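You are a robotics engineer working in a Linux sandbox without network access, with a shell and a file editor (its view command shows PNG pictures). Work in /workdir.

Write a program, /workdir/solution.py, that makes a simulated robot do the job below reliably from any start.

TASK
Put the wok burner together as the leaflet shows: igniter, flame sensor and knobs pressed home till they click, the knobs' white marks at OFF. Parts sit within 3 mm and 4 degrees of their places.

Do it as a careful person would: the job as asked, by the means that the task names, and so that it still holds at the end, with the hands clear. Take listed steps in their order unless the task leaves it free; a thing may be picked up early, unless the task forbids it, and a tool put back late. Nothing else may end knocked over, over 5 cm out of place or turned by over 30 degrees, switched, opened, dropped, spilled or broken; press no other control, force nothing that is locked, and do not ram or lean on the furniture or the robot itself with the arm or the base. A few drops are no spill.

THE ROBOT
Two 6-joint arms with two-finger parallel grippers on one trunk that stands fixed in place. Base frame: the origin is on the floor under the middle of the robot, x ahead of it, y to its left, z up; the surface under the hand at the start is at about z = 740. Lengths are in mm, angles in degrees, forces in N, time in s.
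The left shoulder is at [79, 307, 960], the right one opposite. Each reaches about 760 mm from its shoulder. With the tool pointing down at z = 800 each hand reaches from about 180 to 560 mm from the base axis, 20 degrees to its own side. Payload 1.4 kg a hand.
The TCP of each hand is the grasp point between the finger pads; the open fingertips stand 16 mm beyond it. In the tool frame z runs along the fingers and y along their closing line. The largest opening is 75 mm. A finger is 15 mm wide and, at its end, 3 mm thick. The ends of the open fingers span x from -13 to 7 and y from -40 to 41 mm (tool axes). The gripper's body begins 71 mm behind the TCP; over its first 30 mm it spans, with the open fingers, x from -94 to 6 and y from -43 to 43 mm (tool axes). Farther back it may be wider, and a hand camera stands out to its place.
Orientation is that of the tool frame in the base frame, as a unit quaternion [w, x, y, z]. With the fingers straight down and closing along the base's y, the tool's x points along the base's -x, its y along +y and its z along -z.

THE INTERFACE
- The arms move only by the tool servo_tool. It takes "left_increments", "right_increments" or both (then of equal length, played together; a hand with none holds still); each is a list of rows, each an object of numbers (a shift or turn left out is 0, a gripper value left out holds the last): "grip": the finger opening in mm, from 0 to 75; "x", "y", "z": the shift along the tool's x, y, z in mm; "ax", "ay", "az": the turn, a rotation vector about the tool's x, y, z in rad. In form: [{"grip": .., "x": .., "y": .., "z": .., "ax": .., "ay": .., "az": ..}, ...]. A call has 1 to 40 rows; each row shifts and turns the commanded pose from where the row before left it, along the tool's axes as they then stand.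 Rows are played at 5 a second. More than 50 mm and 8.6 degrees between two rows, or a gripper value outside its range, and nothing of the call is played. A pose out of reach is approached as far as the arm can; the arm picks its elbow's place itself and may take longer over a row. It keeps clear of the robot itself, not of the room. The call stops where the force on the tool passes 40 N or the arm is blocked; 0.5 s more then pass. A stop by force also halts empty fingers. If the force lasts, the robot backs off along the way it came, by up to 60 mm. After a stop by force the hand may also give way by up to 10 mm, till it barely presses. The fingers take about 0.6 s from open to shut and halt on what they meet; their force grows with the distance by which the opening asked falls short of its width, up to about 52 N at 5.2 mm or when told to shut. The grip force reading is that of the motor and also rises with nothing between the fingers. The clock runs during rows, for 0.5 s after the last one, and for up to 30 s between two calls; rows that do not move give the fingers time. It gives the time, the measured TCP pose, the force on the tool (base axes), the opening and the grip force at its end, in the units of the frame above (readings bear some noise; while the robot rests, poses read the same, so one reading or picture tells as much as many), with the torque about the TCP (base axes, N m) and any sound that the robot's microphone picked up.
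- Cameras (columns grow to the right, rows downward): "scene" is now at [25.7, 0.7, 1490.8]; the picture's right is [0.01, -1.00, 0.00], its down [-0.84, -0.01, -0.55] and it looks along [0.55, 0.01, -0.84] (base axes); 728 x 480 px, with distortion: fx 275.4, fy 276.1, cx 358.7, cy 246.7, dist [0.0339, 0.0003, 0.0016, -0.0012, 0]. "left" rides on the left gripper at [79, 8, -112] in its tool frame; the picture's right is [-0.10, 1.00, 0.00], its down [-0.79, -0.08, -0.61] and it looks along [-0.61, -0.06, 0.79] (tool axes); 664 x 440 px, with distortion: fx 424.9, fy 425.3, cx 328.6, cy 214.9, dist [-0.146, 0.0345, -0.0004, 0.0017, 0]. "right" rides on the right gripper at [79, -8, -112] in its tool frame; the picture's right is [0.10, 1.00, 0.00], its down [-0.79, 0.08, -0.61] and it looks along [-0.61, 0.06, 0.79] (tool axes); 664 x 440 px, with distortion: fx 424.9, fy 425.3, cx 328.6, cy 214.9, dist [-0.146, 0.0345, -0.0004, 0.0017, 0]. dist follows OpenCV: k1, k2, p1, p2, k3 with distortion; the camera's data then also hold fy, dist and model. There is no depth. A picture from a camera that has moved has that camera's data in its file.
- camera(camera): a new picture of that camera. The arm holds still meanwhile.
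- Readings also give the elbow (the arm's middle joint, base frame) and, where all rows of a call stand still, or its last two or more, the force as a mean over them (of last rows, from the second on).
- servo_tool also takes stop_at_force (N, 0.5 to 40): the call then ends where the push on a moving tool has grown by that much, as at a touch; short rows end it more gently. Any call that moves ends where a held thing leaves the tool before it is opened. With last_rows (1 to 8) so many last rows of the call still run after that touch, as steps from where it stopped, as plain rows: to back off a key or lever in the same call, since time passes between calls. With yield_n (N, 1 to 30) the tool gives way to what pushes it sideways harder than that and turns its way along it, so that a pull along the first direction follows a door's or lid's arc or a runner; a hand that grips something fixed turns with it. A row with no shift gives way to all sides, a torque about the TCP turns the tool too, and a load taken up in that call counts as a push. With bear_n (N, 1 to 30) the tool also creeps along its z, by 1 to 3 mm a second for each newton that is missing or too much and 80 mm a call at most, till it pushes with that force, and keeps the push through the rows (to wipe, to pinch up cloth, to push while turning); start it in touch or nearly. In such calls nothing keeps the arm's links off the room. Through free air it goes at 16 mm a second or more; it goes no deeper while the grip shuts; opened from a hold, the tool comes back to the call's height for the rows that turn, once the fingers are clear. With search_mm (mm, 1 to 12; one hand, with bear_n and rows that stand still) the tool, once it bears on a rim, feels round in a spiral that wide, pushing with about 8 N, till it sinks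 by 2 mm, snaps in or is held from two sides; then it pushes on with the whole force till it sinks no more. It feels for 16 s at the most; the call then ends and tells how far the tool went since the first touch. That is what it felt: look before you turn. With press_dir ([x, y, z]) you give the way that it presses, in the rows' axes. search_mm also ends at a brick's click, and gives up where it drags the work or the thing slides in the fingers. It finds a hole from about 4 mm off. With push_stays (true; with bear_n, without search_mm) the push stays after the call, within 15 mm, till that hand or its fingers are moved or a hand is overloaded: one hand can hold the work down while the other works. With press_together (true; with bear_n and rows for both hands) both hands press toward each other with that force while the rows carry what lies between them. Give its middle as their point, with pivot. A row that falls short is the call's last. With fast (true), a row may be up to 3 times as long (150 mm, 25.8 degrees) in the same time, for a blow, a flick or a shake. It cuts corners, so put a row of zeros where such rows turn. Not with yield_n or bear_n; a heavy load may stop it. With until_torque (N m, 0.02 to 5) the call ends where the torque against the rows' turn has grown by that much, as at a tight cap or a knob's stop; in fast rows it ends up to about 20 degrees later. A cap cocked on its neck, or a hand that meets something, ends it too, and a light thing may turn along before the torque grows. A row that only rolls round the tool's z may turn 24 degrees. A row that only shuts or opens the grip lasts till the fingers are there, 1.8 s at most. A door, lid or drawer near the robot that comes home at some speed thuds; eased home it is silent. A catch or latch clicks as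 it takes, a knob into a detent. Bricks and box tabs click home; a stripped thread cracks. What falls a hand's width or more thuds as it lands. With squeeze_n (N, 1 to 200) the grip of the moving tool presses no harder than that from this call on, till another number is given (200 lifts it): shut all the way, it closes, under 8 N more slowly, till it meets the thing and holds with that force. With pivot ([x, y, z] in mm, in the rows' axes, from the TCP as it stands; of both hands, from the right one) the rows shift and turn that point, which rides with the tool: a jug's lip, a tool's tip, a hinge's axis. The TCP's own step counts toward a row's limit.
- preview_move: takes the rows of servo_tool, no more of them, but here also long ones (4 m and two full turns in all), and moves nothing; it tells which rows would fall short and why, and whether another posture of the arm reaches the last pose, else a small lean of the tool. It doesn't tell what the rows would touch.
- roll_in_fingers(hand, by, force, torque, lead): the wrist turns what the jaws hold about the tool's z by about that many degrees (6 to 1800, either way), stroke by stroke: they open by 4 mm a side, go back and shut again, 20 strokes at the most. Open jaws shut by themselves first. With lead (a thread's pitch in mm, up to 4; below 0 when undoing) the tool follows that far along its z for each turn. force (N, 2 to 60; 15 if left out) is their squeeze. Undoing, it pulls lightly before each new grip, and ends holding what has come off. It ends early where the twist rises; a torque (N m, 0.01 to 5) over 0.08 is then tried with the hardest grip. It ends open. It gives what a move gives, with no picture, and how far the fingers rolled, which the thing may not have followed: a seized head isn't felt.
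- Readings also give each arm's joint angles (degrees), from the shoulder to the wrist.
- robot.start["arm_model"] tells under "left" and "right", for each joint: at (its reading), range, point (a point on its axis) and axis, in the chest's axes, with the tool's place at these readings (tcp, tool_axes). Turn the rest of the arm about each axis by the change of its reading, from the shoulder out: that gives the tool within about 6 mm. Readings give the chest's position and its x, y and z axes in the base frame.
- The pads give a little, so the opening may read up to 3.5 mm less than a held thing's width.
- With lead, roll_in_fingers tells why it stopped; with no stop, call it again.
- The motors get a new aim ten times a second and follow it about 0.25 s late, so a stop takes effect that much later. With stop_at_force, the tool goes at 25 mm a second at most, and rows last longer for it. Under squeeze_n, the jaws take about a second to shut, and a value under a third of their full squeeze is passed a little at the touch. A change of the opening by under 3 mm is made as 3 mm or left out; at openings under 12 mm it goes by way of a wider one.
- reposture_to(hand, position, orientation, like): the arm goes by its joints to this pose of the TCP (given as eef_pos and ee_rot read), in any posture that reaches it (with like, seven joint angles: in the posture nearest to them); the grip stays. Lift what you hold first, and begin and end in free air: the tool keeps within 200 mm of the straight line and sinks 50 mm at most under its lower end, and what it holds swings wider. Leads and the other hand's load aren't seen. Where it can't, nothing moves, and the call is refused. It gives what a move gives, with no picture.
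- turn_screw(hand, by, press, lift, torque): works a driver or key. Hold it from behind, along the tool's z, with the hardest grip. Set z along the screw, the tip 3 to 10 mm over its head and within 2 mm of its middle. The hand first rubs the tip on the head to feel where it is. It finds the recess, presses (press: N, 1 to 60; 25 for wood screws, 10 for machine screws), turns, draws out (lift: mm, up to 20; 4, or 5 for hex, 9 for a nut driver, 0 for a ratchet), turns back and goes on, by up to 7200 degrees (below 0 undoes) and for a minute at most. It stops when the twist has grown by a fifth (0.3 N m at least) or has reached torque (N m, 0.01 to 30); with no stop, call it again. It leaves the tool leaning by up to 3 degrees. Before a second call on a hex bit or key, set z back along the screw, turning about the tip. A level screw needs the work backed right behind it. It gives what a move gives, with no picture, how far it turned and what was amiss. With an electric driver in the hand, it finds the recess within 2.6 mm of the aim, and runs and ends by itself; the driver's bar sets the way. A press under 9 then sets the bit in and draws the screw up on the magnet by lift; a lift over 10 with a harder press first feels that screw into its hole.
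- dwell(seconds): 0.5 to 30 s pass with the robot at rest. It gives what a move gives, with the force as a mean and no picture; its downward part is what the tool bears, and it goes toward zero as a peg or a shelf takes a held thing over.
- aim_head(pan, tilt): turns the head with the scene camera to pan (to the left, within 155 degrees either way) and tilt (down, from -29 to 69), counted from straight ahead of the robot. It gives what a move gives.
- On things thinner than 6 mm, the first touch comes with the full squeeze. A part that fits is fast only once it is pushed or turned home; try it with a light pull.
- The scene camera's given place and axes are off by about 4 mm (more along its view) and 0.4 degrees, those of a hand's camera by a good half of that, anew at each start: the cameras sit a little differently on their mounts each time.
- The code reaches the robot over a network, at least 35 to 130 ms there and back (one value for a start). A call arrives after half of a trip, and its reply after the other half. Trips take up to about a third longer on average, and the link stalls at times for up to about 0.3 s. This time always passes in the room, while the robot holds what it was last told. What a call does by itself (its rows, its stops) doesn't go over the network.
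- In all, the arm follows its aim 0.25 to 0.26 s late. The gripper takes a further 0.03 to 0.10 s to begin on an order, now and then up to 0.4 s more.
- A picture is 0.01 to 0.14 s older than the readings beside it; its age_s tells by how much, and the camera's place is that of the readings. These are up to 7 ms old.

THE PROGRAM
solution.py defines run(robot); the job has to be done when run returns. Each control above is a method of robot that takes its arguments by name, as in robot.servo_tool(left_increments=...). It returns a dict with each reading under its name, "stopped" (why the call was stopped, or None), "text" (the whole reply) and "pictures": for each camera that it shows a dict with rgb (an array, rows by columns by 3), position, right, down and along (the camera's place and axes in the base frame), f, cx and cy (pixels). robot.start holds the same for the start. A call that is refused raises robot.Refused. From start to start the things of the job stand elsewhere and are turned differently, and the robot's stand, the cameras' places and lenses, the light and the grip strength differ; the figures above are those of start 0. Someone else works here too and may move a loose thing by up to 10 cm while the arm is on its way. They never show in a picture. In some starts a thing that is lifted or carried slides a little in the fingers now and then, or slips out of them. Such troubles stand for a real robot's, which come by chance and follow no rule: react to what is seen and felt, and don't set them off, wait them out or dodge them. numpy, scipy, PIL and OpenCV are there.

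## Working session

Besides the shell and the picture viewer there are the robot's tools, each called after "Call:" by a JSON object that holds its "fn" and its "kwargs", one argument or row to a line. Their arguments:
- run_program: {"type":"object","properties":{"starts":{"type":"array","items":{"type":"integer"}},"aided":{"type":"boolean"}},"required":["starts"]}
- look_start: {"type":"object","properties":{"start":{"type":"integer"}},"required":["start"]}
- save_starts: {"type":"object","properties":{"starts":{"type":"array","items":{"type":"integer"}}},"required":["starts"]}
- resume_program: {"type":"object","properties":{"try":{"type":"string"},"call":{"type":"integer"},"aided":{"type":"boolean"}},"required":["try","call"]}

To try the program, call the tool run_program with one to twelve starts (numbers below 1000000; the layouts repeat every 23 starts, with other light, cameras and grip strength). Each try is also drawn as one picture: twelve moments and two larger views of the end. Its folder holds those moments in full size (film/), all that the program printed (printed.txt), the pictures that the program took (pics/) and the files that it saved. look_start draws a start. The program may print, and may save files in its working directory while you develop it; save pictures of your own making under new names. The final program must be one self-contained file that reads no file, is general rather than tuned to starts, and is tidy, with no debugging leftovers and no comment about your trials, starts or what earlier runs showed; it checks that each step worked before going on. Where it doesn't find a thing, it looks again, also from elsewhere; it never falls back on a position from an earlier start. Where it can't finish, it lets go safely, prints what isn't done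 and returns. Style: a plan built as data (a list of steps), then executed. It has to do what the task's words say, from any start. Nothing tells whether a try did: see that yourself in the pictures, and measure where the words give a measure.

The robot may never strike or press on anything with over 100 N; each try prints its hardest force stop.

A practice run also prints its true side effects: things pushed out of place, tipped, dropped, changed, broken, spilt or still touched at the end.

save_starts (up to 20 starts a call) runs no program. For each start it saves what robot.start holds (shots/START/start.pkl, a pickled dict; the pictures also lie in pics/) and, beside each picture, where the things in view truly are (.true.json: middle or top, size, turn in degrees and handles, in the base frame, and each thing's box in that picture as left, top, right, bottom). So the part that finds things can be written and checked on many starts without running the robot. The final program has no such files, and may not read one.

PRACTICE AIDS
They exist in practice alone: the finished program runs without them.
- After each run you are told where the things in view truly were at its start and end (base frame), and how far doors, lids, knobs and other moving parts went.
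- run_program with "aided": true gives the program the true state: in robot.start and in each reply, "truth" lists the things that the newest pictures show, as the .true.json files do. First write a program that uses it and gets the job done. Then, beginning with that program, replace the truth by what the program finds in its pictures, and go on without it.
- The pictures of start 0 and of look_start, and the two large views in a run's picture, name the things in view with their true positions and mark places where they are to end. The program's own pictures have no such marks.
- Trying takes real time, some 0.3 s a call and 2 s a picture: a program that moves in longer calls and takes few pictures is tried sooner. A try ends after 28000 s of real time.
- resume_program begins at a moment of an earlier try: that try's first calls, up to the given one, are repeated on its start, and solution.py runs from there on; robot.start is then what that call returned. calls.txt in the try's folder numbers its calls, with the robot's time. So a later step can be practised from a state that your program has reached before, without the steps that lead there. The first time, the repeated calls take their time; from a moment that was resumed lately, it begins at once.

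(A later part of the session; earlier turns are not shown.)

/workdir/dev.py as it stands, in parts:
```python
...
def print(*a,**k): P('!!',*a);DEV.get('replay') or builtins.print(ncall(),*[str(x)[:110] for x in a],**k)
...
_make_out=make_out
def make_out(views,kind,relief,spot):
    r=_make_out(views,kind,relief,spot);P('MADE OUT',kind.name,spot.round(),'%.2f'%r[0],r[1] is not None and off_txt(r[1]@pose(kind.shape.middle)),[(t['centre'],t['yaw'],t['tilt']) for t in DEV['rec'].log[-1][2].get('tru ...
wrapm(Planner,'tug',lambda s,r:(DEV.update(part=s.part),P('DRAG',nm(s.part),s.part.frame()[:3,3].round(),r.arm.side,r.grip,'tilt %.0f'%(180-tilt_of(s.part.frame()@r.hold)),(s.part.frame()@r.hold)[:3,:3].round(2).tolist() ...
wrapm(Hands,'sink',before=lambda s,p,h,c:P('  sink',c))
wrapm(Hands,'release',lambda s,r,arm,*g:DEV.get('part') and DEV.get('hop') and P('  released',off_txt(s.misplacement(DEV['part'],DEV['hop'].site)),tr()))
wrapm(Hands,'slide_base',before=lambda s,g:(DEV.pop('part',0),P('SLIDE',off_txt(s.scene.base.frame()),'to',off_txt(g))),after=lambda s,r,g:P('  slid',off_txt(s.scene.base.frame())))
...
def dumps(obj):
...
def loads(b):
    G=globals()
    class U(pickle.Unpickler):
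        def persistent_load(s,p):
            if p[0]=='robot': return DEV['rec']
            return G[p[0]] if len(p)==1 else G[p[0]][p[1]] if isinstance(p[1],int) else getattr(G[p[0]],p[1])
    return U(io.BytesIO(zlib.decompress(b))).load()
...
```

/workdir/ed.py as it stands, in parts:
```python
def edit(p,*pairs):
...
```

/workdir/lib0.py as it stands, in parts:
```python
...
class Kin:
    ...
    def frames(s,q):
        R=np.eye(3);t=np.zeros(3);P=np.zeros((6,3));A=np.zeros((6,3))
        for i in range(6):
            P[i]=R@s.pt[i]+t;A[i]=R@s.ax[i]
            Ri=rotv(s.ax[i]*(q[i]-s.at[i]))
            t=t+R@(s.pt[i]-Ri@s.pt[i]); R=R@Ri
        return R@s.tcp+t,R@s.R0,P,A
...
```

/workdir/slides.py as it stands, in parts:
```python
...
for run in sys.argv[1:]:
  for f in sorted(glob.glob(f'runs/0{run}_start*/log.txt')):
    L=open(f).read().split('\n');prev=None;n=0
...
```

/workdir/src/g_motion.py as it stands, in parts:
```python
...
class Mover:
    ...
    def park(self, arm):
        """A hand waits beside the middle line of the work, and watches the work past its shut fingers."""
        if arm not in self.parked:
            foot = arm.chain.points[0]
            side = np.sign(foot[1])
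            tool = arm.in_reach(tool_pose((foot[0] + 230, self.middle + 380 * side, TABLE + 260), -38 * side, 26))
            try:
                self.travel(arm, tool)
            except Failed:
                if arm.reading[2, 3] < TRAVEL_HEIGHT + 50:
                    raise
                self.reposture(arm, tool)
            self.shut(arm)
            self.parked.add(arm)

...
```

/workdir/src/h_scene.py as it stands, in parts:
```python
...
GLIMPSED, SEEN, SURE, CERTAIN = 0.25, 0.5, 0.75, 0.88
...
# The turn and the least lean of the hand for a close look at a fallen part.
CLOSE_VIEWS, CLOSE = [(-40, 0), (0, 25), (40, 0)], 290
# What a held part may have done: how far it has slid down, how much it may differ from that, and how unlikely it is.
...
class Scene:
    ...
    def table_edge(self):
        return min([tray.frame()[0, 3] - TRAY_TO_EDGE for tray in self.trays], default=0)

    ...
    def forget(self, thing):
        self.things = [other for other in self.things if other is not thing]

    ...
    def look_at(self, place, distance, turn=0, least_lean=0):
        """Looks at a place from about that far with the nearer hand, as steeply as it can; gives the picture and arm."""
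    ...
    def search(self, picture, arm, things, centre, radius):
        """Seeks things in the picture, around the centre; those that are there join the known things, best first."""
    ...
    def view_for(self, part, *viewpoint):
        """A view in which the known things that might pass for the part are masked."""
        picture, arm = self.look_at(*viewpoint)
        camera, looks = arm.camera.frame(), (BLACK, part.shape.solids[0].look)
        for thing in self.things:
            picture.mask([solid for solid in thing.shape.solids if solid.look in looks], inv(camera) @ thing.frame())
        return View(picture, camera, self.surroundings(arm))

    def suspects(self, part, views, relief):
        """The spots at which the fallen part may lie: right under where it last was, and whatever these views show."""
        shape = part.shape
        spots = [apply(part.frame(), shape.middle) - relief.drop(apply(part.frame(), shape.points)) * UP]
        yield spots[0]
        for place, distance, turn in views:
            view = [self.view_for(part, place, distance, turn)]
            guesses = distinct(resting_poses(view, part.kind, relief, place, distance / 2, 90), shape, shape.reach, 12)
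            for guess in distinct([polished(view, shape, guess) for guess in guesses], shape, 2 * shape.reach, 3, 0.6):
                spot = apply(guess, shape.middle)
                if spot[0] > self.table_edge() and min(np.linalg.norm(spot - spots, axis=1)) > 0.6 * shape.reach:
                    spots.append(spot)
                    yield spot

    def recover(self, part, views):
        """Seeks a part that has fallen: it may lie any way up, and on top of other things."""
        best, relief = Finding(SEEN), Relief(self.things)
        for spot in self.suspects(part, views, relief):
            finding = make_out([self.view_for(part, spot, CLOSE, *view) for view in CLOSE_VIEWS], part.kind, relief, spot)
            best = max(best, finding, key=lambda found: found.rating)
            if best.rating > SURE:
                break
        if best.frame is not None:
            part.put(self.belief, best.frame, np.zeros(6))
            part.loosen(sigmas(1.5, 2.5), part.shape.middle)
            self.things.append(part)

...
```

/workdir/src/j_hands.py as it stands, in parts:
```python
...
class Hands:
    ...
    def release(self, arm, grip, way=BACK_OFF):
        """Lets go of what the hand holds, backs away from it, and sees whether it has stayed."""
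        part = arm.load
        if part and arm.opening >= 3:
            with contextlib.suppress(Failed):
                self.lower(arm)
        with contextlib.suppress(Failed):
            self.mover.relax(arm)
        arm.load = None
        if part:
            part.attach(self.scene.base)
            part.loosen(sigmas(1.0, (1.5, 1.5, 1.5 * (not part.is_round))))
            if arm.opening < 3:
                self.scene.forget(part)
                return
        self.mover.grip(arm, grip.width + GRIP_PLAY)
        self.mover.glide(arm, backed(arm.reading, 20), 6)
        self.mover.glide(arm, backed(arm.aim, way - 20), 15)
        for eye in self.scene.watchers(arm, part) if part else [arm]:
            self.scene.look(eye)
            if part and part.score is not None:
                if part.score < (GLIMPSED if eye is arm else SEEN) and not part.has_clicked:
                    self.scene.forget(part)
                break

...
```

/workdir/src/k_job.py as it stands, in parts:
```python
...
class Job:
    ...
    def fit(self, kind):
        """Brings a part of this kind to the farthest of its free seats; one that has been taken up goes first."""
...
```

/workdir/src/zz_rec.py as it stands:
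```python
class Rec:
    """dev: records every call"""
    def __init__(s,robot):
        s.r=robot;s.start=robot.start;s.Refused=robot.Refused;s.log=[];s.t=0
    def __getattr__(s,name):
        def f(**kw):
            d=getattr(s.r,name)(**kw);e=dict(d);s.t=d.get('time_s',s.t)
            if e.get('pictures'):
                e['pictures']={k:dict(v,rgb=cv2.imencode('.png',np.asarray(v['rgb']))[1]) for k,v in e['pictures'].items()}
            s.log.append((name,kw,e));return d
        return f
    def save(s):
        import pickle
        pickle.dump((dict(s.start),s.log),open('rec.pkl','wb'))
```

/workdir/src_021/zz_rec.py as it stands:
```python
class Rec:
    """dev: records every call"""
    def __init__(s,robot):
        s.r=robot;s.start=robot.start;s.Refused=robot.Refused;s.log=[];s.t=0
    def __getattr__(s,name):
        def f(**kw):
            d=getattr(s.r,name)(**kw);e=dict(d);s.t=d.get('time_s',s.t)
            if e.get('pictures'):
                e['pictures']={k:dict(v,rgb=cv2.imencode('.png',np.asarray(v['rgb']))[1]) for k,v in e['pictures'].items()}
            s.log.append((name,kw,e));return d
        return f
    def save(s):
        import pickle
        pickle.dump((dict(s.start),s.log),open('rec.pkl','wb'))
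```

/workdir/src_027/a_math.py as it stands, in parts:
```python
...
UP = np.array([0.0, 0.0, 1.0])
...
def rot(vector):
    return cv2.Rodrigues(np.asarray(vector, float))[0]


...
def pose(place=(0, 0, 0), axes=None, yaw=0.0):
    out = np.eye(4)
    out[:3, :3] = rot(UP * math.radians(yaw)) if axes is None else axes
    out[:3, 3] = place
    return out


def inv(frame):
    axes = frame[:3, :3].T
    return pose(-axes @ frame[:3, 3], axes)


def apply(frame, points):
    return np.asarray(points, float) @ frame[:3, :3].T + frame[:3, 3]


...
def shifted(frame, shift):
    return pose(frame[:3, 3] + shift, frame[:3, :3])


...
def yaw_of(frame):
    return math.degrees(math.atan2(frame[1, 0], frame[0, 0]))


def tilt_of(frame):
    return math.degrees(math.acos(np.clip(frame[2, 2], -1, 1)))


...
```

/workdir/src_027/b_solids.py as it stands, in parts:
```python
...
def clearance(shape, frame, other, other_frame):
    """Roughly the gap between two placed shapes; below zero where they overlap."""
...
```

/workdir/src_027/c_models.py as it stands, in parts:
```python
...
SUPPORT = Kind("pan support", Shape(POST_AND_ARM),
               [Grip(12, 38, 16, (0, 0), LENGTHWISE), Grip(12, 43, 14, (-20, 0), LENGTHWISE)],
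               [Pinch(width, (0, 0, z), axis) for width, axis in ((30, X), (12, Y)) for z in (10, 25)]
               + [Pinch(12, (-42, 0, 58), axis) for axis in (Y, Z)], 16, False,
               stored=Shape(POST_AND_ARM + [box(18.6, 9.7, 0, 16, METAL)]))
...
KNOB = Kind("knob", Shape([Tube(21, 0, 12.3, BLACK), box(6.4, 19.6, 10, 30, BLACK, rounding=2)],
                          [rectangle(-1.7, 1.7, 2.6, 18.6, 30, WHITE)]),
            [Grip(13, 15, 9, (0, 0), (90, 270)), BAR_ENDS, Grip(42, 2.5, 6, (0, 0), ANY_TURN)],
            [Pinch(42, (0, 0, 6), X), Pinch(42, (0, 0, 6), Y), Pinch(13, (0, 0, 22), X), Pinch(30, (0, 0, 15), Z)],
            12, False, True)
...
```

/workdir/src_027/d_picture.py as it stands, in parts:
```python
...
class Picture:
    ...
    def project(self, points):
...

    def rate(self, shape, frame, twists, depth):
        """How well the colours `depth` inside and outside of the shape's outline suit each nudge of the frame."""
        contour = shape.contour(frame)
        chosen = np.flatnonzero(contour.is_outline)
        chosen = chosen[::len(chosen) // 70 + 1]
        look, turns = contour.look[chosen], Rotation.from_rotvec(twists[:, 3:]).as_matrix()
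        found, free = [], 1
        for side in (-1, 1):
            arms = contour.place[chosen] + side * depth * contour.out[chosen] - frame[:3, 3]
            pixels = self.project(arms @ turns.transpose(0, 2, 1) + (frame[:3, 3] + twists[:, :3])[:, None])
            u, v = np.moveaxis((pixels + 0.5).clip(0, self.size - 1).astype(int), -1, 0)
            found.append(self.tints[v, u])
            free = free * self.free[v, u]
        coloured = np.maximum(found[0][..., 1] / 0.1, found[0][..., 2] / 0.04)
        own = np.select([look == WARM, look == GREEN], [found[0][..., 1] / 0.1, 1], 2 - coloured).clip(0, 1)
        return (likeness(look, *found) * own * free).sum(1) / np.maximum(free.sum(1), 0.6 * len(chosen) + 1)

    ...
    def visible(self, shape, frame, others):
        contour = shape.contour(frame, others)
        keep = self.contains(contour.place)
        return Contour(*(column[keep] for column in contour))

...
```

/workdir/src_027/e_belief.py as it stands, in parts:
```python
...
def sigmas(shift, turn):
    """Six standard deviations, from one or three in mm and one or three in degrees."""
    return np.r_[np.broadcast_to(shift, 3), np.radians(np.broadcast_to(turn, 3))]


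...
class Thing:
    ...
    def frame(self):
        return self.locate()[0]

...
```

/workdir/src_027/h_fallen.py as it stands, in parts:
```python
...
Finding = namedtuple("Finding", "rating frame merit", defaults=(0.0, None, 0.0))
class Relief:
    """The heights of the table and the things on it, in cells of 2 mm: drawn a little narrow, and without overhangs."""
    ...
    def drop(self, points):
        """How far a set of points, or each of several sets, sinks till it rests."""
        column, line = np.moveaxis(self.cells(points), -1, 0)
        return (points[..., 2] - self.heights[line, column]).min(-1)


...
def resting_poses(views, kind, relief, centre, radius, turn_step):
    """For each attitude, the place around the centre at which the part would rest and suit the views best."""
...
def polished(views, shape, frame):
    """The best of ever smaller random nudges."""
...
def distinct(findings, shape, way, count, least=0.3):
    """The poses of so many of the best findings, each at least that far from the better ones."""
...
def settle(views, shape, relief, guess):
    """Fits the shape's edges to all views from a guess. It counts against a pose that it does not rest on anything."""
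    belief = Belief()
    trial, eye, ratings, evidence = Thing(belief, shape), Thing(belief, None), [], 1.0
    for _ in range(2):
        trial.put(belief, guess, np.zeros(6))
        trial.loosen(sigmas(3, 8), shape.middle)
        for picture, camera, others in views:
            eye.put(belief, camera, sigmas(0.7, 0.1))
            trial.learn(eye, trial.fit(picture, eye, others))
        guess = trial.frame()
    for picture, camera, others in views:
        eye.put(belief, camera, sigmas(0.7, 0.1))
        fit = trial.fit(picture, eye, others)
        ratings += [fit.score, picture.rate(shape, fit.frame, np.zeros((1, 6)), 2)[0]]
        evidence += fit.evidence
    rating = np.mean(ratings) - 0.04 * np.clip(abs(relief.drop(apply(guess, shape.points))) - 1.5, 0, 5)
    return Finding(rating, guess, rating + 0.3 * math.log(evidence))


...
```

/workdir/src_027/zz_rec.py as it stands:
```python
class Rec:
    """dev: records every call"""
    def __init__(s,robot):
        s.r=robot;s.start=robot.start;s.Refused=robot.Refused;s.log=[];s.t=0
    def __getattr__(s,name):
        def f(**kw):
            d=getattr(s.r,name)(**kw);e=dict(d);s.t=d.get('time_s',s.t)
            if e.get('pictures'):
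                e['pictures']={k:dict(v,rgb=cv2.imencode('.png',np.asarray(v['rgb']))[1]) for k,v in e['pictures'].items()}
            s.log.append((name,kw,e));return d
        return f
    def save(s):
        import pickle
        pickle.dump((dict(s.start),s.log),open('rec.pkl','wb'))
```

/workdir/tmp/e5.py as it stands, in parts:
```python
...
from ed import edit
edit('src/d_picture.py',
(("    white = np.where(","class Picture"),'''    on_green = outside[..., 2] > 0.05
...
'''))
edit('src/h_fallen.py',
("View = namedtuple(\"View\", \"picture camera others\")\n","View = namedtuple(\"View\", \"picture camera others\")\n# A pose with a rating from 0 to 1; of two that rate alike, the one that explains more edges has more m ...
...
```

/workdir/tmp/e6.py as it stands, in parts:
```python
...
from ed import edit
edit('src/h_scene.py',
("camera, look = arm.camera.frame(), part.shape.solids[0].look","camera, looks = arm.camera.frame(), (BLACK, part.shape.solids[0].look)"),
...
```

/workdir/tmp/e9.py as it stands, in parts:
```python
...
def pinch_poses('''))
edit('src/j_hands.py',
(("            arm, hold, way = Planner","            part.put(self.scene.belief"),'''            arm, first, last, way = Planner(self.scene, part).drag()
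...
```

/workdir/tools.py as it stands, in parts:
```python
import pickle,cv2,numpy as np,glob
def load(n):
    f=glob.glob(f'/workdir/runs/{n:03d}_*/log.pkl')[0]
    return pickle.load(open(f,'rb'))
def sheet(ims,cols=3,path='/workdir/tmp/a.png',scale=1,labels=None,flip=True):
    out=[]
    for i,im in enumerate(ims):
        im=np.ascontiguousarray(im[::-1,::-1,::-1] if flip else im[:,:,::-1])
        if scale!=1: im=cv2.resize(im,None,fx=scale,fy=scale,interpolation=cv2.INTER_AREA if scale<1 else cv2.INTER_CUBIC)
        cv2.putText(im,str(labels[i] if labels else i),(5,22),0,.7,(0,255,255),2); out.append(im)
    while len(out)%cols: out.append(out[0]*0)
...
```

View /workdir/tmp/a.png

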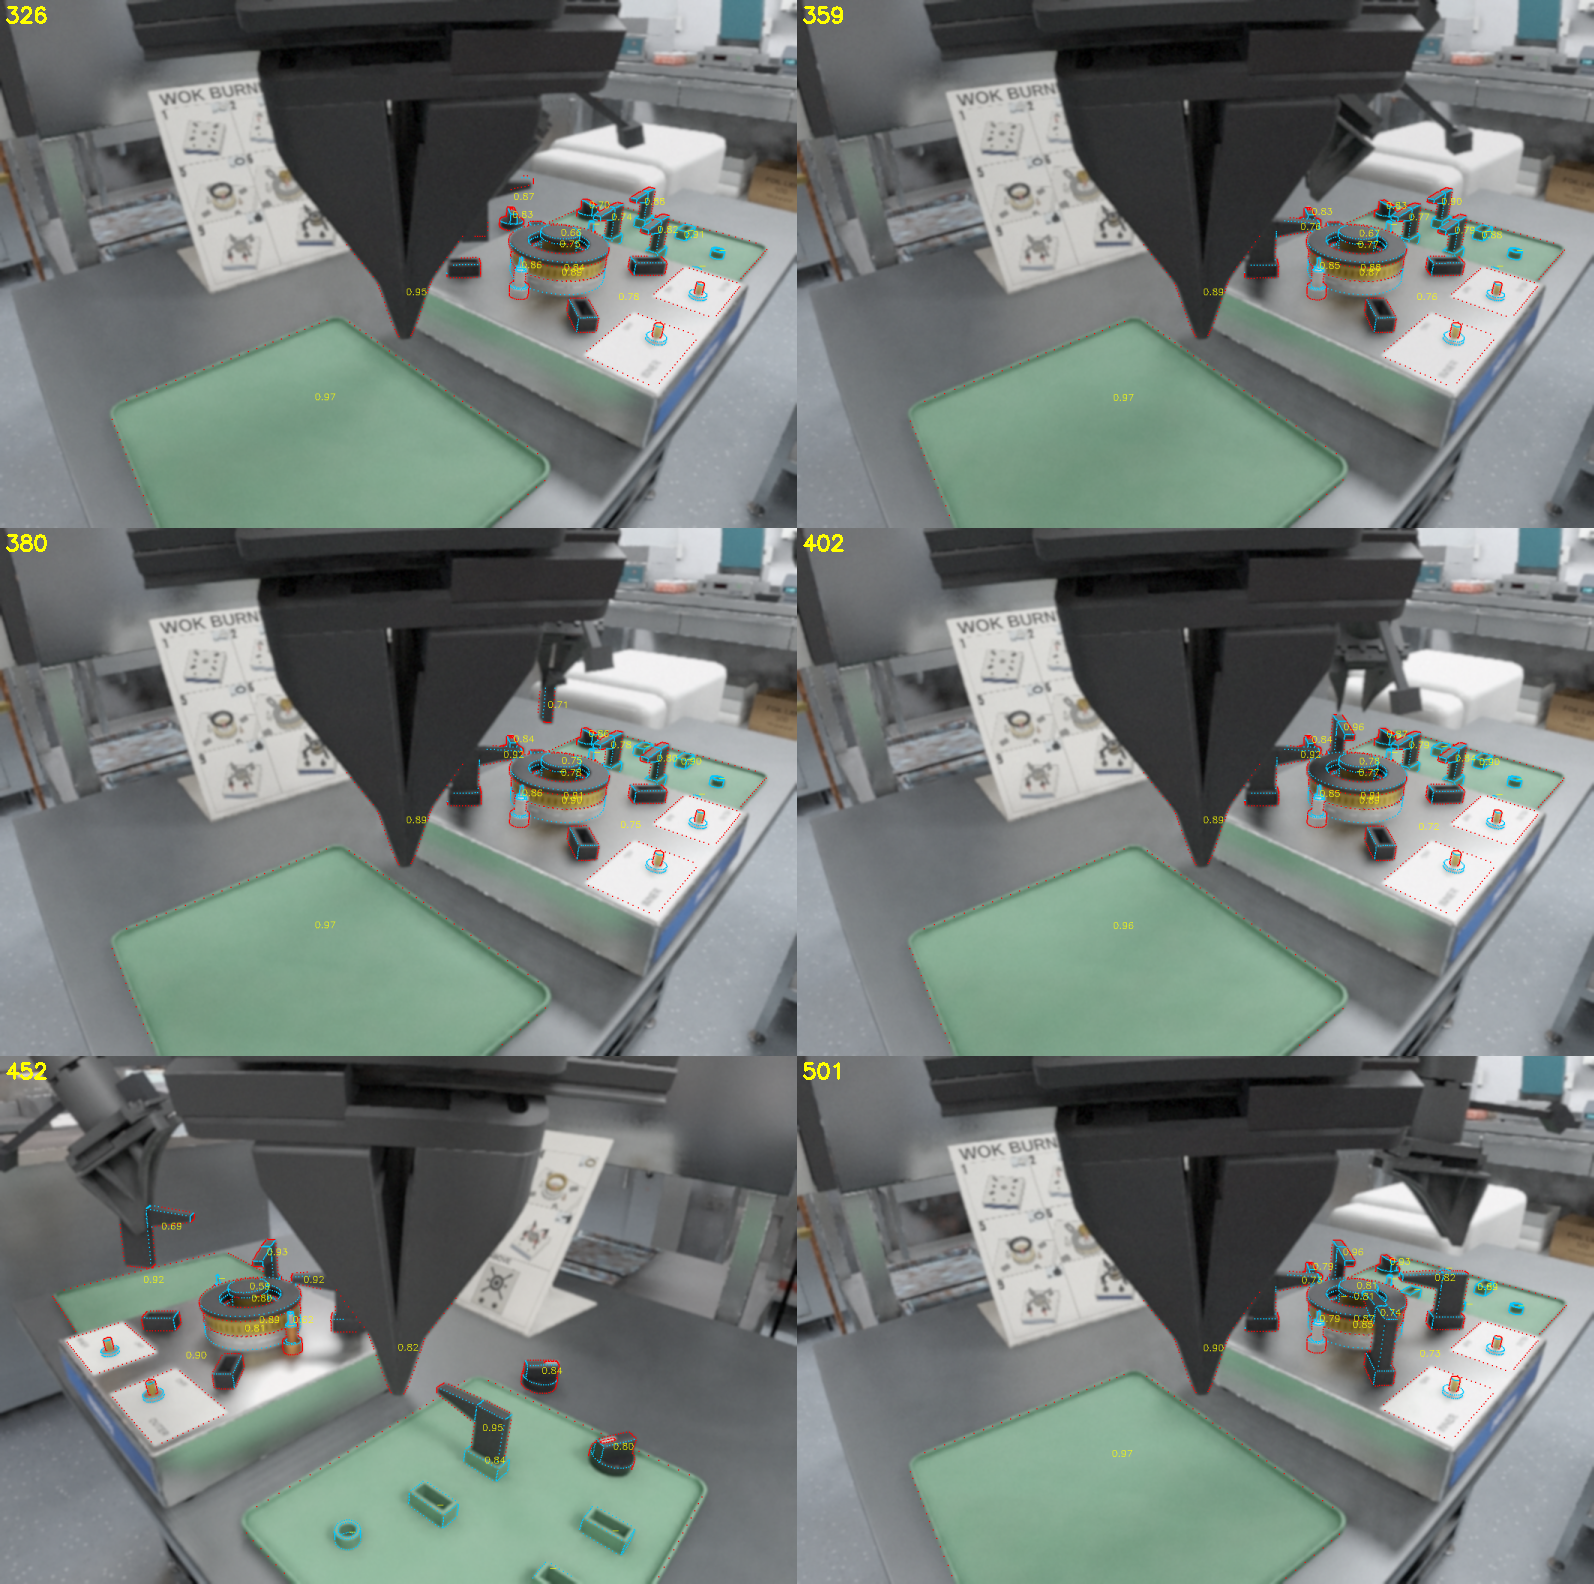

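```bash
cd /workdir && sed -i 's/-38 \* side, 26))/-34 * side, 32))/' src/g_motion.py && cat > x_one.py <<'E'
def experiment(job):
    part=[p for p in job.scene.parts if p.was_taken and all(p is not d for d,_ in job.fitted)][0]
    sc=job.scene;relief=Relief(sc.things);spot=next(sc.suspects(part,[],relief))
    views=[sc.view_for(part,spot,CLOSE,*v) for v in CLOSE_VIEWS]
    open('views.pkl','wb').write(dumps((sc,part,spot,views)))
    make_out(views,part.kind,relief,spot)
E
python mkres.py runs/027_start70/job_0547.pkl x_one.py
```

```text
(no output)
```

Call:
{"fn": "resume_program", "kwargs": {
  "try": "027_start70",
  "call": 547,
  "aided": true
}}

```text
start 70: the program ran to its end; ended at 966 s after 10 calls; force stops 0; side effects: none; picture: runs/029_start70/film.png
truly, at the start (base frame, mm): wok burner base middle [605.0, -4.0, 783.0], turned -93.0 degrees; burner body middle [535.0, 261.0, 762.0], turned -90.0 degrees; outer crown middle [375.0, 260.0, 752.0], turned -90.0 degrees; outer cap ring middle [454.0, 383.0, 750.0], turned -90.0 degrees; inner crown middle [564.0, 396.0, 758.0], turned -90.0 degrees; inner cap middle [339.0, 395.0, 751.0], turned -90.0 degrees; pan support middle [410.0, -248.0, 777.0], turned -90.0 degrees; pan support middle [410.0, -368.0, 777.0], turned -90.0 degrees; pan support middle [485.0, -248.0, 777.0], turned -90.0 degrees; pan support middle [485.0, -368.0, 777.0], turned -90.0 degrees; igniter pin middle [340.0, -245.0, 765.0], turned -90.0 degrees; flame sensor middle [340.0, -345.0, 765.0], turned -90.0 degrees; gas knob middle [561.0, -288.0, 759.0], turned -119.0 degrees; gas knob middle [648.0, -298.0, 755.0], turned -134.0 degrees; burner parts tray middle [445.0, -305.0, 750.0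], turned -90.0 degrees; burner parts tray middle [449.0, 315.0, 745.0], turned -90.0 degrees
truly, at the end (base frame, mm): wok burner base middle [388.0, 5.0, 783.0], turned -92.0 degrees; burner body middle [417.0, 3.0, 828.0], turned -45.0 degrees; outer crown middle [418.0, 2.0, 834.0], turned -134.0 degrees; outer cap ring middle [418.0, 2.0, 842.0], turned 178.0 degrees; inner crown middle [418.0, 3.0, 840.0], turned -120.0 degrees; inner cap middle [418.0, 4.0, 854.0], turned -135.0 degrees; pan support middle [391.0, 41.0, 849.0], turned 149.0 degrees; pan support middle [478.0, 60.0, 843.0], turned 42.0 degrees; pan support middle [485.0, -248.0, 777.0], turned -90.0 degrees; pan support middle [474.0, -57.0, 843.0], turned -48.0 degrees; igniter pin middle [421.0, 76.0, 831.0], turned -78.0 degrees; flame sensor middle [415.0, -68.0, 831.0], turned -62.0 degrees; gas knob middle [560.0, -288.0, 759.0], turned -119.0 degrees; gas knob middle [648.0, -298.0, 755.0], turned -134.0 degrees; burner parts tray middle [444.0, -305.0, 750.0], turned -90.0 degrees; burner parts tray middle [450.0, 315.0, 745.0], turned -90.0 degrees
```

```bash
cd /workdir && python mkres.py runs/027_start72/job_0663.pkl x_one.py
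```

```text
(no output)
```

Call:
{"fn": "resume_program", "kwargs": {
  "try": "027_start72",
  "call": 663,
  "aided": true
}}

```text
start 72: the program ran to its end; ended at 1065 s after 10 calls; force stops 0; side effects: none; picture: runs/030_start72/film.png
truly, at the start (base frame, mm): wok burner base middle [631.0, 16.0, 783.0], turned -87.0 degrees; burner body middle [587.0, 258.0, 762.0], turned -93.0 degrees; outer crown middle [427.0, 267.0, 752.0], turned -93.0 degrees; outer cap ring middle [514.0, 385.0, 750.0], turned -93.0 degrees; inner crown middle [624.0, 391.0, 758.0], turned -93.0 degrees; inner cap middle [399.0, 403.0, 751.0], turned -93.0 degrees; pan support middle [457.0, -247.0, 777.0], turned -91.0 degrees; pan support middle [455.0, -367.0, 777.0], turned -91.0 degrees; pan support middle [532.0, -249.0, 777.0], turned -91.0 degrees; pan support middle [530.0, -369.0, 777.0], turned -91.0 degrees; igniter pin middle [387.0, -244.0, 765.0], turned -91.0 degrees; flame sensor middle [385.0, -344.0, 765.0], turned -91.0 degrees; gas knob middle [700.0, -230.0, 755.0], turned -134.0 degrees; burner parts tray middle [491.0, -305.0, 750.0], turned -91.0 degrees; burner parts tray middle [505.0, 317.0, 745.0], turned -93.0 degrees
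truly, at the end (base frame, mm): wok burner base middle [439.0, 3.0, 783.0], turned -90.0 degrees; burner body middle [468.0, 4.0, 828.0], turned -123.0 degrees; outer crown middle [469.0, 3.0, 834.0], turned -122.0 degrees; outer cap ring middle [469.0, 4.0, 842.0], turned -104.0 degrees; inner crown middle [468.0, 4.0, 840.0], turned -168.0 degrees; inner cap middle [468.0, 5.0, 854.0], turned -138.0 degrees; pan support middle [457.0, -247.0, 777.0], turned -91.0 degrees; pan support middle [405.0, -366.0, 759.0], turned -88.0 degrees; pan support middle [532.0, -249.0, 777.0], turned -91.0 degrees; pan support middle [530.0, -369.0, 777.0], turned -91.0 degrees; igniter pin middle [468.0, 75.0, 831.0], turned -75.0 degrees; flame sensor middle [469.0, -69.0, 831.0], turned -63.0 degrees; gas knob middle [700.0, -230.0, 755.0], turned -134.0 degrees; gas knob middle [619.0, -356.0, 759.0], turned 60.0 degrees; burner parts tray middle [505.0, 317.0, 745.0], turned -93.0 degrees; burner parts tray middle [491.0, -305.0, 750.0], turned -91.0 degrees
```

```bash
cd /workdir && grep -h "MADE" runs/029*/log.txt runs/030*/log.txt | cut -c1-250; ls runs/029* runs/030*; cat t10.py | head -30
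```

```text
556  942 MADE OUT pan support [360.  70. 862.] 0.44 [392.9  73.8 843.9] tilt 80.4 yaw -12.7 [([391.0, 41.0, 849.0], 149.0, 15)]
672 1044 MADE OUT pan support [402. -54. 860.] 0.14 [376.3 -65.1 828.6] tilt 35.9 yaw -107.4 []
runs/029_start70:
calls.txt
film
film.png
log.txt
pics
printed.txt
rec.pkl
solution.py
views.pkl

runs/030_start72:
calls.txt
film
film.png
log.txt
pics
printed.txt
rec.pkl
solution.py
views.pkl
import off
from off import *
KINDS={k.name:k for k in (BODY,OUTER_CROWN,CAP_RING,INNER_CROWN,INNER_CAP,SUPPORT,IGNITER,SENSOR,KNOB)}
st,first=int(sys.argv[1]),int(sys.argv[2]);s,log=rec(22,st)[:2]
S=[]
for f in sorted(glob.glob(f'tmp/st22_{st}/0*.pkl')):
    n=int(f[-8:-4])
    if n<first: continue
    sc,arm,gr=off.state(n,f'/workdir/tmp/st22_{st}/%04d.pkl');pic=sc.look(arm);S.append((n,sc,arm,pic))
ims=[]
for t in log[-1][2]['truth']:
    k=IGNITER if 'igniter' in t['name'] else KNOB if 'knob' in t['name'] else KINDS.get(t['name'])
    if not k or (t['tilt']<8 and k not in (INNER_CAP,KNOB)): continue
    if len(sys.argv)>3 and not any(a in k.name for a in sys.argv[3:]): continue
    c=np.array(t['centre']);c+={1:((-10,13,0),(11,13,0))}.get(st,((-8,-22,0),)*2)[int(c[1]<0)];V=[]
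    for n,sc,arm,pic in S:
        cam=arm.camera.frame();p=apply(inv(cam),c)
        if pic.contains(p[None],30)[0] and pic.free[tuple(pic.project(p).astype(int)[::-1])]:
            import copy;pic=copy.deepcopy(pic)
            for th in sc.things: pic.mask([so for so in th.shape.solids if so.look==k.shape.solids[0].look],inv(cam)@th.frame())
            V.append((np.linalg.norm(p),n,View(pic,cam,sc.surroundings(arm)),sc))
    if not V: continue
    V.sort(key=lambda v:v[0]);ch=[V[0]]
    for _ in range(2): ch.append(max(V,key=lambda v:min(np.linalg.norm(v[2].camera[:3,3]-o[2].camera[:3,3])+.01 for o in ch)/v[0]**3))
    rel=Relief(V[0][3].things);t0=time.time()
    g=resting_poses([ch[0][2]],k,rel,c[:2]+(40,30),165,90);t1=time.time()
    print(k.name,c,t['yaw'],t['tilt'],'views',[(v[1],int(v[0])) for v in ch],'coarse',[(int(np.linalg.norm(apply(f,k.shape.middle)-c)),round(max(float(x.rating) for x in g if x.frame is f),2)) for f in distinct(g,k.shape,2*k.shape.reach,4)],'%.0fs'%(t1-t0))
    r,f,_=make_out([v[2] for v in ch],k,rel,c+(8,-8,0))
    if f is None: print('   none');continue
    P=apply(f,k.shape.points);print('   -> %.2f'%r,apply(f,k.shape.middle).round(1),'box',((P.min(0)+P.max(0))/2).round(1),'tilt %.0f yaw %.0f'%(tilt_of(f),yaw_of(f)),'drop %.1f'%rel.drop(P),'%.0fs'%(time.time()-t1),flush=True)
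```

```bash
cd /workdir && cat > t13.py <<'E'
from off import *
import zlib,io
def loadp(p):
    G=globals()
    class U(pickle.Unpickler):
        def persistent_load(s,p):
            if p[0]=='robot': return None
            return G[p[0]] if len(p)==1 else G[p[0]][p[1]] if isinstance(p[1],int) else getattr(G[p[0]],p[1])
    return U(io.BytesIO(zlib.decompress(open(p,'rb').read()))).load()
def show(views,shape,frames,crop=150):
    ims=[]
    for f in frames:
      for pic,cam,oth in views:
        s=2;im=cv2.resize((255*(pic.rgb/255.)**.6).astype(np.uint8),None,fx=s,fy=s,interpolation=cv2.INTER_CUBIC)
        m=cv2.resize(pic.free,None,fx=s,fy=s,interpolation=0)==0;im[m,2]=np.minimum(im[m,2].astype(int)+25,255)
        c=pic.visible(shape,inv(cam)@f,oth)
        for p,o in zip(pic.project(c.place),c.is_outline):
            u,v=((p+.5)*s-.5).round().astype(int); im[v:v+2,u:u+2]=(255,0,0) if o else (0,200,255)
        u,v=(pic.project(apply(inv(cam)@frames[0],shape.middle))*s).astype(int);im=np.pad(im,((crop,crop),(crop,crop),(0,0)))[v:v+2*crop,u:u+2*crop]
        ims.append(im[::-1,::-1].copy())
    sheet(ims,len(views),flip=False,scale=1)
if __name__=='__main__':
    sc,part,spot,views=loadp('runs/029_start70/views.pkl');rel=Relief(sc.things);sh=part.shape
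    b=sc.base.frame()[:3,3]-(388,5,740);print(b)
    for sg in (1,-1):
        f=pose((0,0,0),rot(UP*math.radians(149))@rot([0,sg*math.radians(15),0]));P=apply(f,sh.points);f[:3,3]=np.array([391,41,849])+b*[1,1,0]-apply(f,sh.middle)
        r=settle(views,sh,rel,f);print(sg,r.rating,r.merit,tilt_of(r.frame),yaw_of(r.frame),apply(r.frame,sh.middle),rel.drop(apply(r.frame,sh.points)),spot)
        for pic,cam,oth in views: print('  ',pic.rate(sh,inv(cam)@r.frame,np.zeros((1,6)),2),pic.fit(sh,inv(cam)@r.frame,np.diag(sigmas(.7,.5)**2),oth,inv(cam)@r.frame,2)[3:])
        if sg==1: f1=r.frame
    show(views,sh,[r.frame,f1],230)
E
python t13.py
```

```text
[-1.48 11.01  0.81]
1 0.3555701374080611 1.7796149601071076 6.627142990315488 149.7369924842786 [387.83  51.28 845.17] 1.313757092164792 [360.1   69.57 861.86]
   [0.44] (np.float64(0.6434584138474863), np.int64(47), np.float64(45.5576834736464))
   [0.1] (np.float64(0.3685667781401702), np.int64(59), np.float64(38.60190733767895))
   [0.3] (np.float64(0.25676787313797667), np.int64(42), np.float64(31.202997793068214))
-1 0.5296223028834854 2.0980523692520183 15.266891013804171 151.77013846712066 [389.77  52.1  849.22] 0.31955100971367756 [360.1   69.57 861.86]
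   [0.42] (np.float64(0.6711712975254479), np.int64(46), np.float64(72.34848522420432))
   [0.39] (np.float64(0.8915789215415515), np.int64(30), np.float64(49.71137952640476))
   [0.33] (np.float64(0.5045260850598856), np.int64(32), np.float64(63.31695997477193))
```

View /workdir/tmp/a.png

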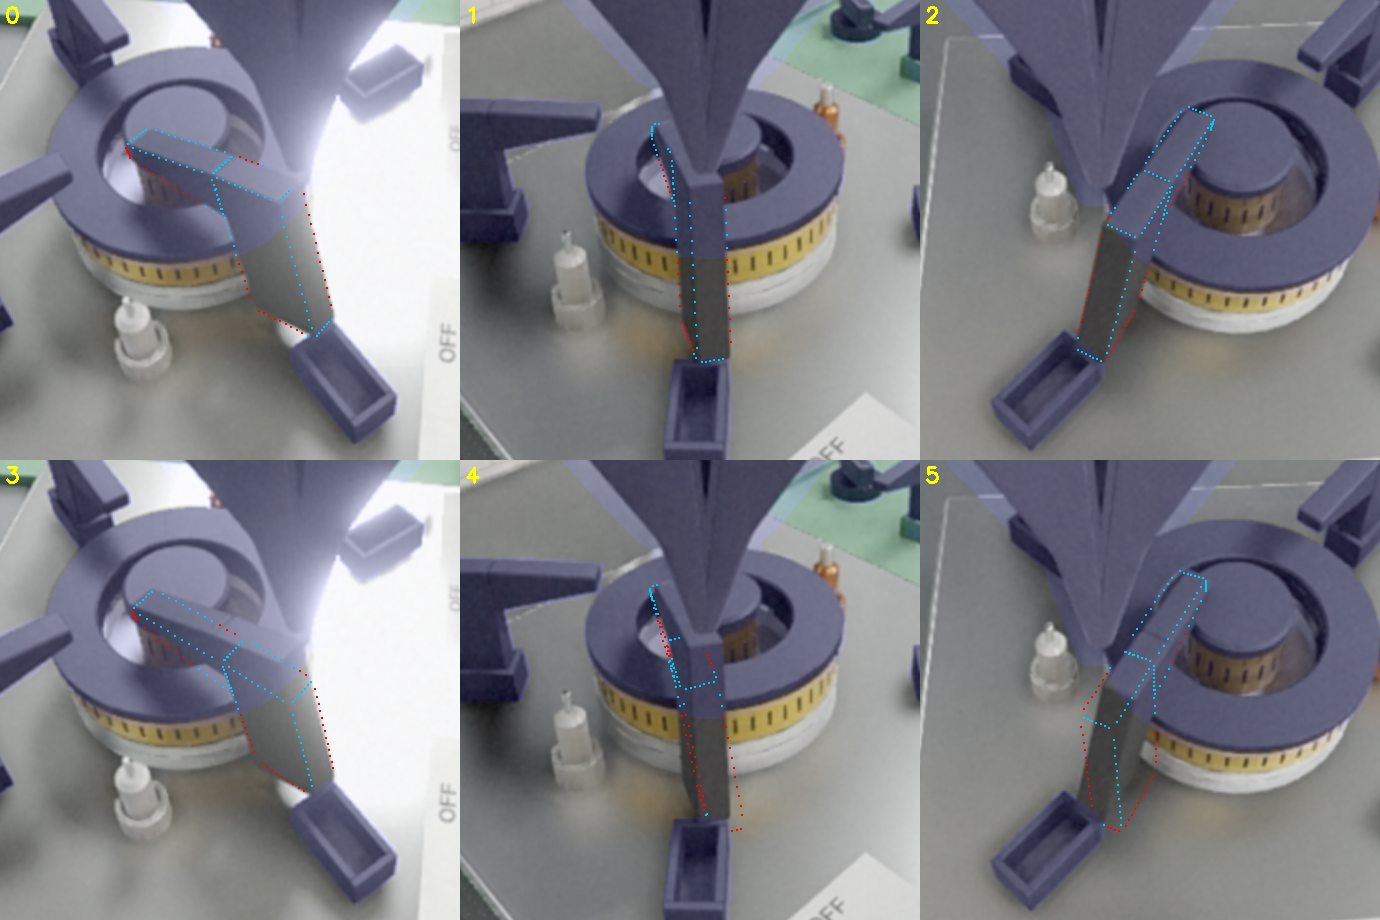

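```bash
cd /workdir && cat > t14.py <<'E'
from t13 import *
import t13,off
sc,part,spot,views=loadp('runs/029_start70/views.pkl');rel=Relief(sc.things);sh=part.shape
true=pose((0,0,0),rot(UP*math.radians(151.8))@rot([0,-math.radians(15),0]));true[:3,3]=np.array([389.8,52.1,849.2])-apply(true,sh.middle)
marks=[sh.middle,(0,0,0),(0,0,66),(-60,0,60)]
def dist(f): return np.linalg.norm(apply(f,marks)-apply(true,marks),axis=1).max()
t0=time.time();R=resting_poses(views,SUPPORT,rel,spot,0.75*sh.reach+8,30);print(len(R),time.time()-t0,sh.reach)
R.sort(key=lambda r:-r.rating);print([(i,round(float(r.rating),2),int(dist(r.frame))) for i,r in enumerate(R) if dist(r.frame)<32][:10],R[0].rating,R[60].rating)
G=distinct(R,sh,10,60,0.2);Pz=[polished(views,sh,g) for g in G];Pz.sort(key=lambda r:-r.rating)
print([(i,round(float(r.rating),2),int(dist(r.frame))) for i,r in enumerate(Pz) if dist(r.frame)<32][:10],Pz[0].rating,Pz[10].rating)
for g in distinct(Pz,sh,6,14):
    r=settle(views,sh,rel,g);print('%.2f %.2f'%(r.rating,r.merit),int(dist(g)),int(dist(r.frame)),'tilt %.0f'%tilt_of(r.frame),'clear %.1f'%min(clearance(sh,r.frame,t.shape,t.frame()) for t in sc.things))
E
python t14.py
```

```text
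1488 13.693537712097168 53.19446772101402
[(520, 0.44, 14), (609, 0.43, 31), (711, 0.42, 21)] 0.6446699310210606 0.5105406180050985
[] 0.5903242021098439 0.526417089983649
0.24 1.59 135 133 tilt 169 clear -6.4
0.22 1.61 126 127 tilt 116 clear -6.9
0.23 1.57 74 83 tilt 87 clear -2.5
0.27 1.66 85 85 tilt 87 clear -1.8
0.06 1.39 74 91 tilt 97 clear -7.9
0.29 1.68 81 80 tilt 86 clear -2.0
0.22 1.54 73 74 tilt 170 clear -5.4
0.18 1.53 91 84 tilt 111 clear -20.0
0.43 1.76 89 92 tilt 80 clear -3.5
0.08 1.39 139 130 tilt 139 clear -12.9
0.18 1.41 86 85 tilt 85 clear -6.0
0.16 1.36 88 88 tilt 142 clear -5.5
0.15 1.44 66 74 tilt 89 clear -3.7
0.24 1.63 132 129 tilt 128 clear -12.5
```

```bash
cd /workdir && python - <<'E'
s=open('t14.py').read()
s=s.replace("R.sort(","R=[r for r in R if tilt_of(r.frame)<35];R.sort(",1).replace("distinct(R,sh,10,60,0.2)","distinct(R,sh,10,25,0.2)").replace("distinct(Pz,sh,6,14)","distinct(Pz,sh,6,8)")
open('t14.py','w').write(s)
E
python t14.py
```

```text
1488 13.753566980361938 53.19446772101402
[(87, 0.44, 14), (105, 0.43, 31), (116, 0.42, 21)] 0.5913462926128245 0.45293139032165414
[] 0.49349052038217905 0.44343743955455545
0.17 1.53 94 95 tilt 45 clear -5.7
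0.10 1.37 67 68 tilt 16 clear -9.9
0.24 1.54 61 55 tilt 14 clear 0.5
0.20 1.46 46 45 tilt 32 clear -8.0
0.17 1.49 57 51 tilt 7 clear -7.9
0.06 1.21 110 100 tilt 60 clear -10.1
0.08 1.34 119 115 tilt 18 clear -3.1
0.11 1.40 116 126 tilt 19 clear -3.6
```

```bash
cd /workdir && cat > tmp/e.py <<'E'
from ed import edit
edit('src/d_picture.py',
('''    def rate(self, shape, frame, twists, depth):
        """How well the colours `depth` inside and outside of the shape's outline suit each nudge of the frame."""''',
'''    def rate(self, shape, frame, twists, depth, share=0.6):
        """How well the colours `depth` inside and outside of the outline suit each nudge of the frame.

        It counts against a nudge that less than this share of the outline is in the open.
        """'''),
('0.6 * len(chosen) + 1','share * len(chosen) + 1'))
edit('src/h_fallen.py',
('np.zeros((1, 6)), 2)[0]]','np.zeros((1, 6)), 2, 0.25)[0]]'),
(('def make_out(',None),'''def tipped_poses(shape, frame, relief):
    """Where a part that was let go at this pose may have come to lean."""
    frames = [frame @ pose((way, 0, 0), rot([0, tilt, 0])) for tilt in (-0.4, -0.2, 0) for way in range(-40, 30, 8)]
    return [shifted(frame, -relief.drop(apply(frame, shape.points)) * UP) for frame in frames]


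def make_out(views, kind, relief, spot, hints):
    """How the part lies near the spot."""
    shape = kind.shape
    guesses = distinct(resting_poses(views, kind, relief, spot, 0.75 * shape.reach + 8, 30), shape, 10, 60)
    guesses = distinct([polished(views, shape, guess) for guess in guesses], shape, 6, 10)
    if kind is KNOB:
        guesses += [guess @ pose(yaw=180) for guess in guesses[:3]]
    return max((settle(views, shape, relief, guess) for guess in guesses + hints), key=lambda found: found.merit,
               default=Finding())


'''))
edit('src/h_scene.py',
(('    def suspects(self','        if best.frame is not None'),'''    def confirm(self, part):
        """Forgets the part unless close looks from two sides show it where it is thought to be."""
        scores = []
        for view in CLOSE_VIEWS[::2]:
            self.look_at(apply(part.frame(), part.shape.middle), CLOSE, *view)
            scores.append(part.score or 0)
        if np.mean(scores) < SEEN:
            self.forget(part)

    def suspects(self, part, views, relief):
        """The spots at which the fallen part may lie, with likely poses: under where it last was, and what views show."""
        shape = part.shape
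        hints = tipped_poses(shape, part.frame(), relief)
        spots = [np.mean([apply(hint, shape.middle) for hint in hints], axis=0)]
        yield spots[0], hints
        for place, distance, turn in views:
            view = [self.view_for(part, place, distance, turn)]
            guesses = distinct(resting_poses(view, part.kind, relief, place, distance / 2, 90), shape, shape.reach, 12)
            for guess in distinct([polished(view, shape, guess) for guess in guesses], shape, 2 * shape.reach, 3, 0.6):
                spot = apply(guess, shape.middle)
                is_near = any(math.hypot(*(spot - arm.chain.points[0])[:2]) < FARTHEST for arm in self.mover.arms)
                if is_near and spot[0] > self.table_edge() and np.linalg.norm(spot - spots, axis=1).min() > 0.6 * shape.reach:
                    spots.append(spot)
                    yield spot, []

    def recover(self, part, views):
        """Seeks a part that has fallen: it may lie any way up and on other things, most likely near where it last was."""
        best, relief = Finding(SEEN), Relief(self.things)
        for spot, hints in self.suspects(part, views, relief):
            found = make_out([self.view_for(part, spot, CLOSE, *view) for view in CLOSE_VIEWS], part.kind, relief, spot, hints)
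            nearness = math.exp(-math.hypot(*(spot - part.frame()[:3, 3])[:2]) / 150)
            best = max(best, found._replace(rating=found.rating + 0.25 * nearness - 0.1), key=lambda found: found.rating)
            if best.rating > SURE:
                break
'''),
("CLOSE_VIEWS, CLOSE = [(-40, 0), (0, 25), (40, 0)], 290","CLOSE_VIEWS, CLOSE, FARTHEST = [(-40, 0), (0, 25), (40, 0)], 290, 730"))
edit('src/j_hands.py',("""                    self.scene.forget(part)
                break""","""                    self.scene.confirm(part)
                break"""))
edit('dev.py',("def make_out(views,kind,relief,spot):\n    r=_make_out(views,kind,relief,spot)","def make_out(views,kind,relief,spot,hints):\n    r=_make_out(views,kind,relief,spot,hints)"))
E
python tmp/e.py; cat > t14.py <<'E'
from t13 import *
sc,part,spot,views=loadp('runs/029_start70/views.pkl');rel=Relief(sc.things);sh=part.shape
true=pose((0,0,0),rot(UP*math.radians(151.8))@rot([0,-math.radians(15),0]));true[:3,3]=np.array([389.8,52.1,849.2])-apply(true,sh.middle)
marks=[sh.middle,(0,0,0),(0,0,66),(-60,0,60)]
def dist(f): return np.linalg.norm(apply(f,marks)-apply(true,marks),axis=1).max()
spot,hints=next(sc.suspects(part,[],rel));t0=time.time()
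print(spot,sorted(int(dist(h)) for h in hints)[:4])
R=sorted([settle(views,sh,rel,h) for h in hints],key=lambda r:-r.merit);print(time.time()-t0)
for r in R[:5]: print('%.2f %.2f'%(r.rating,r.merit),int(dist(r.frame)))
r=make_out(views,SUPPORT,rel,spot,[]);print('%.2f %.2f'%(r.rating,r.merit),int(dist(r.frame)))
E
python t14.py
```

```text
[370.67  60.59 859.79] [18, 18, 20, 20]
15.225858449935913
0.73 2.30 2
0.73 2.30 2
0.44 1.90 12
0.54 1.85 20
0.41 1.80 15
0.41 1.78 76
```

```bash
cd /workdir && cat > kn.py <<'E'
# python kn.py RUN...: knob yaw, estimate against truth, at the last release of each knob hop
import re,sys,glob,pickle
for run in sys.argv[1:]:
  for f in sorted(glob.glob(f'runs/0{run}_start*/log.txt')):
    log=pickle.load(open(f.replace('log.txt','rec.pkl'),'rb'))[1]
    take=None;out=[]
    for l in open(f):
        if 'TAKE' in l: take=l if 'knoob' in l else None;loads=[]
        if take and ' load ' in l: loads.append(re.search(r'yaw (\S+)',l)[1])
        if take and 'held:' in l: held=re.search(r'opening (\S+)',l)[1]
        if take and 'released' in l and 'TRUE' in l and ' last ' in take:
            n=int(l.split()[0]);b=[t['yaw'] for _,_,e in log[:n][-30:] for t in e.get('truth') or [] if 'base' in t['name']][-1]
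            print(f.split('/')[1][-2:],n,re.search(r'(left|right) w (\d+) lean (\S+)',take)[0],held,'est',loads[-3:],'rel',re.search(r'yaw (\S+)',l)[1],'true',int(re.search(r' y(-?\d+) t',l)[1])-b)
E
python kn.py 25 27
```

```text
46 469 right w 39 lean 25 39.3 est ['0.1', '0.4', '0.4'] rel -1.5 true -3.0
46 565 right w 13 lean 5 13.3 est ['-0.2', '0.5', '-0.3'] rel -0.3 true -1.0
50 556 left w 42 lean 10 40.6 est ['-0.1', '0.3', '0.1'] rel -0.8 true -1.0
50 613 left w 39 lean 0 39.1 est ['-0.4', '0.2', '0.3'] rel 0.2 true -1.0
51 647 right w 42 lean 5 39.0 est [] rel 1.3 true 151.0
51 664 left w 42 lean 0 39.0 est [] rel 1.1 true 151.0
51 691 right w 42 lean 5 39.9 est ['-0.0', '0.1', '0.1'] rel -0.4 true 0.0
51 727 right w 42 lean 30 40.8 est ['-0.2', '0.1', '-0.5'] rel 0.7 true 0.0
55 633 right w 42 lean 30 39.7 est ['-0.0', '0.6', '-0.2'] rel -2.3 true 0.0
55 691 right w 39 lean 10 39.1 est ['-0.1', '-0.1', '-0.0'] rel -0.7 true -1.0
60 601 right w 42 lean 15 39.8 est ['-0.2', '-0.2', '-0.3'] rel -1.1 true 1.0
60 681 right w 39 lean 10 39.0 est ['-0.4', '0.1', '-0.2'] rel -0.7 true -1.0
68 499 right w 42 lean 25 40.7 est ['-0.1', '-0.2', '-0.1'] rel -0.9 true -1.0
68 530 right w 39 lean 30 39.2 est ['-0.1', '0.3', '0.4'] rel 1.1 true 2.0
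75 534 right w 42 lean 25 40.8 est ['0.3', '0.8', '0.5'] rel -1.3 true -3.0
75 569 left w 13 lean 10 39.7 est [] rel 0.1 true -64.0
75 628 right w 42 lean 15 39.7 est ['-1.3', '-0.4', '-0.0'] rel 1.7 true 1.0
76 576 right w 42 lean 25 40.9 est ['-1.3', '-0.2', '-0.2'] rel 0.9 true 0.0
76 624 right w 13 lean 0 39.1 est [] rel 1.3 true 151.0
76 653 right w 42 lean 10 39.7 est ['-0.6', '-0.6', '0.3'] rel -0.3 true -1.0
77 524 right w 42 lean 15 40.9 est ['1.1', '0.2', '-0.0'] rel -1.6 true -3.0
77 549 right w 42 lean 30 40.9 est ['-0.2', '-0.0', '-0.2'] rel -0.4 true -1.0
79 525 right w 42 lean 15 40.8 est ['-0.9', '-0.3', '0.0'] rel -0.5 true 0.0
79 557 right w 42 lean 20 40.8 est ['-1.1', '0.1', '-0.0'] rel 0.1 true -1.0
80 519 right w 42 lean 10 39.7 est ['0.2', '0.3', '0.4'] rel 0.4 true 0.0
80 563 left w 13 lean 10 13.1 est [] rel -0.2 true -90.0
80 623 left w 13 lean 10 13.1 est ['-0.2', '-0.1', '0.2'] rel 1.8 true 1.0
81 508 right w 42 lean 25 41.0 est ['-0.1', '0.2', '0.2'] rel -0.3 true -2.0
81 560 right w 13 lean 10 13.1 est ['0.1', '0.4', '0.0'] rel -1.4 true 0.0
82 449 right w 42 lean 15 40.6 est ['0.2', '0.1', '0.1'] rel -1.3 true -1.0
82 486 right w 42 lean 20 43.5 est ['0.1', '0.6', '0.4'] rel -1.3 true -3.0
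84 492 right w 13 lean 10 13.0 est ['0.7', '0.4', '0.3'] rel -1.6 true 0.0
84 526 right w 42 lean 25 39.8 est ['1.1', '0.9', '0.1'] rel -1.0 true -1.0
```

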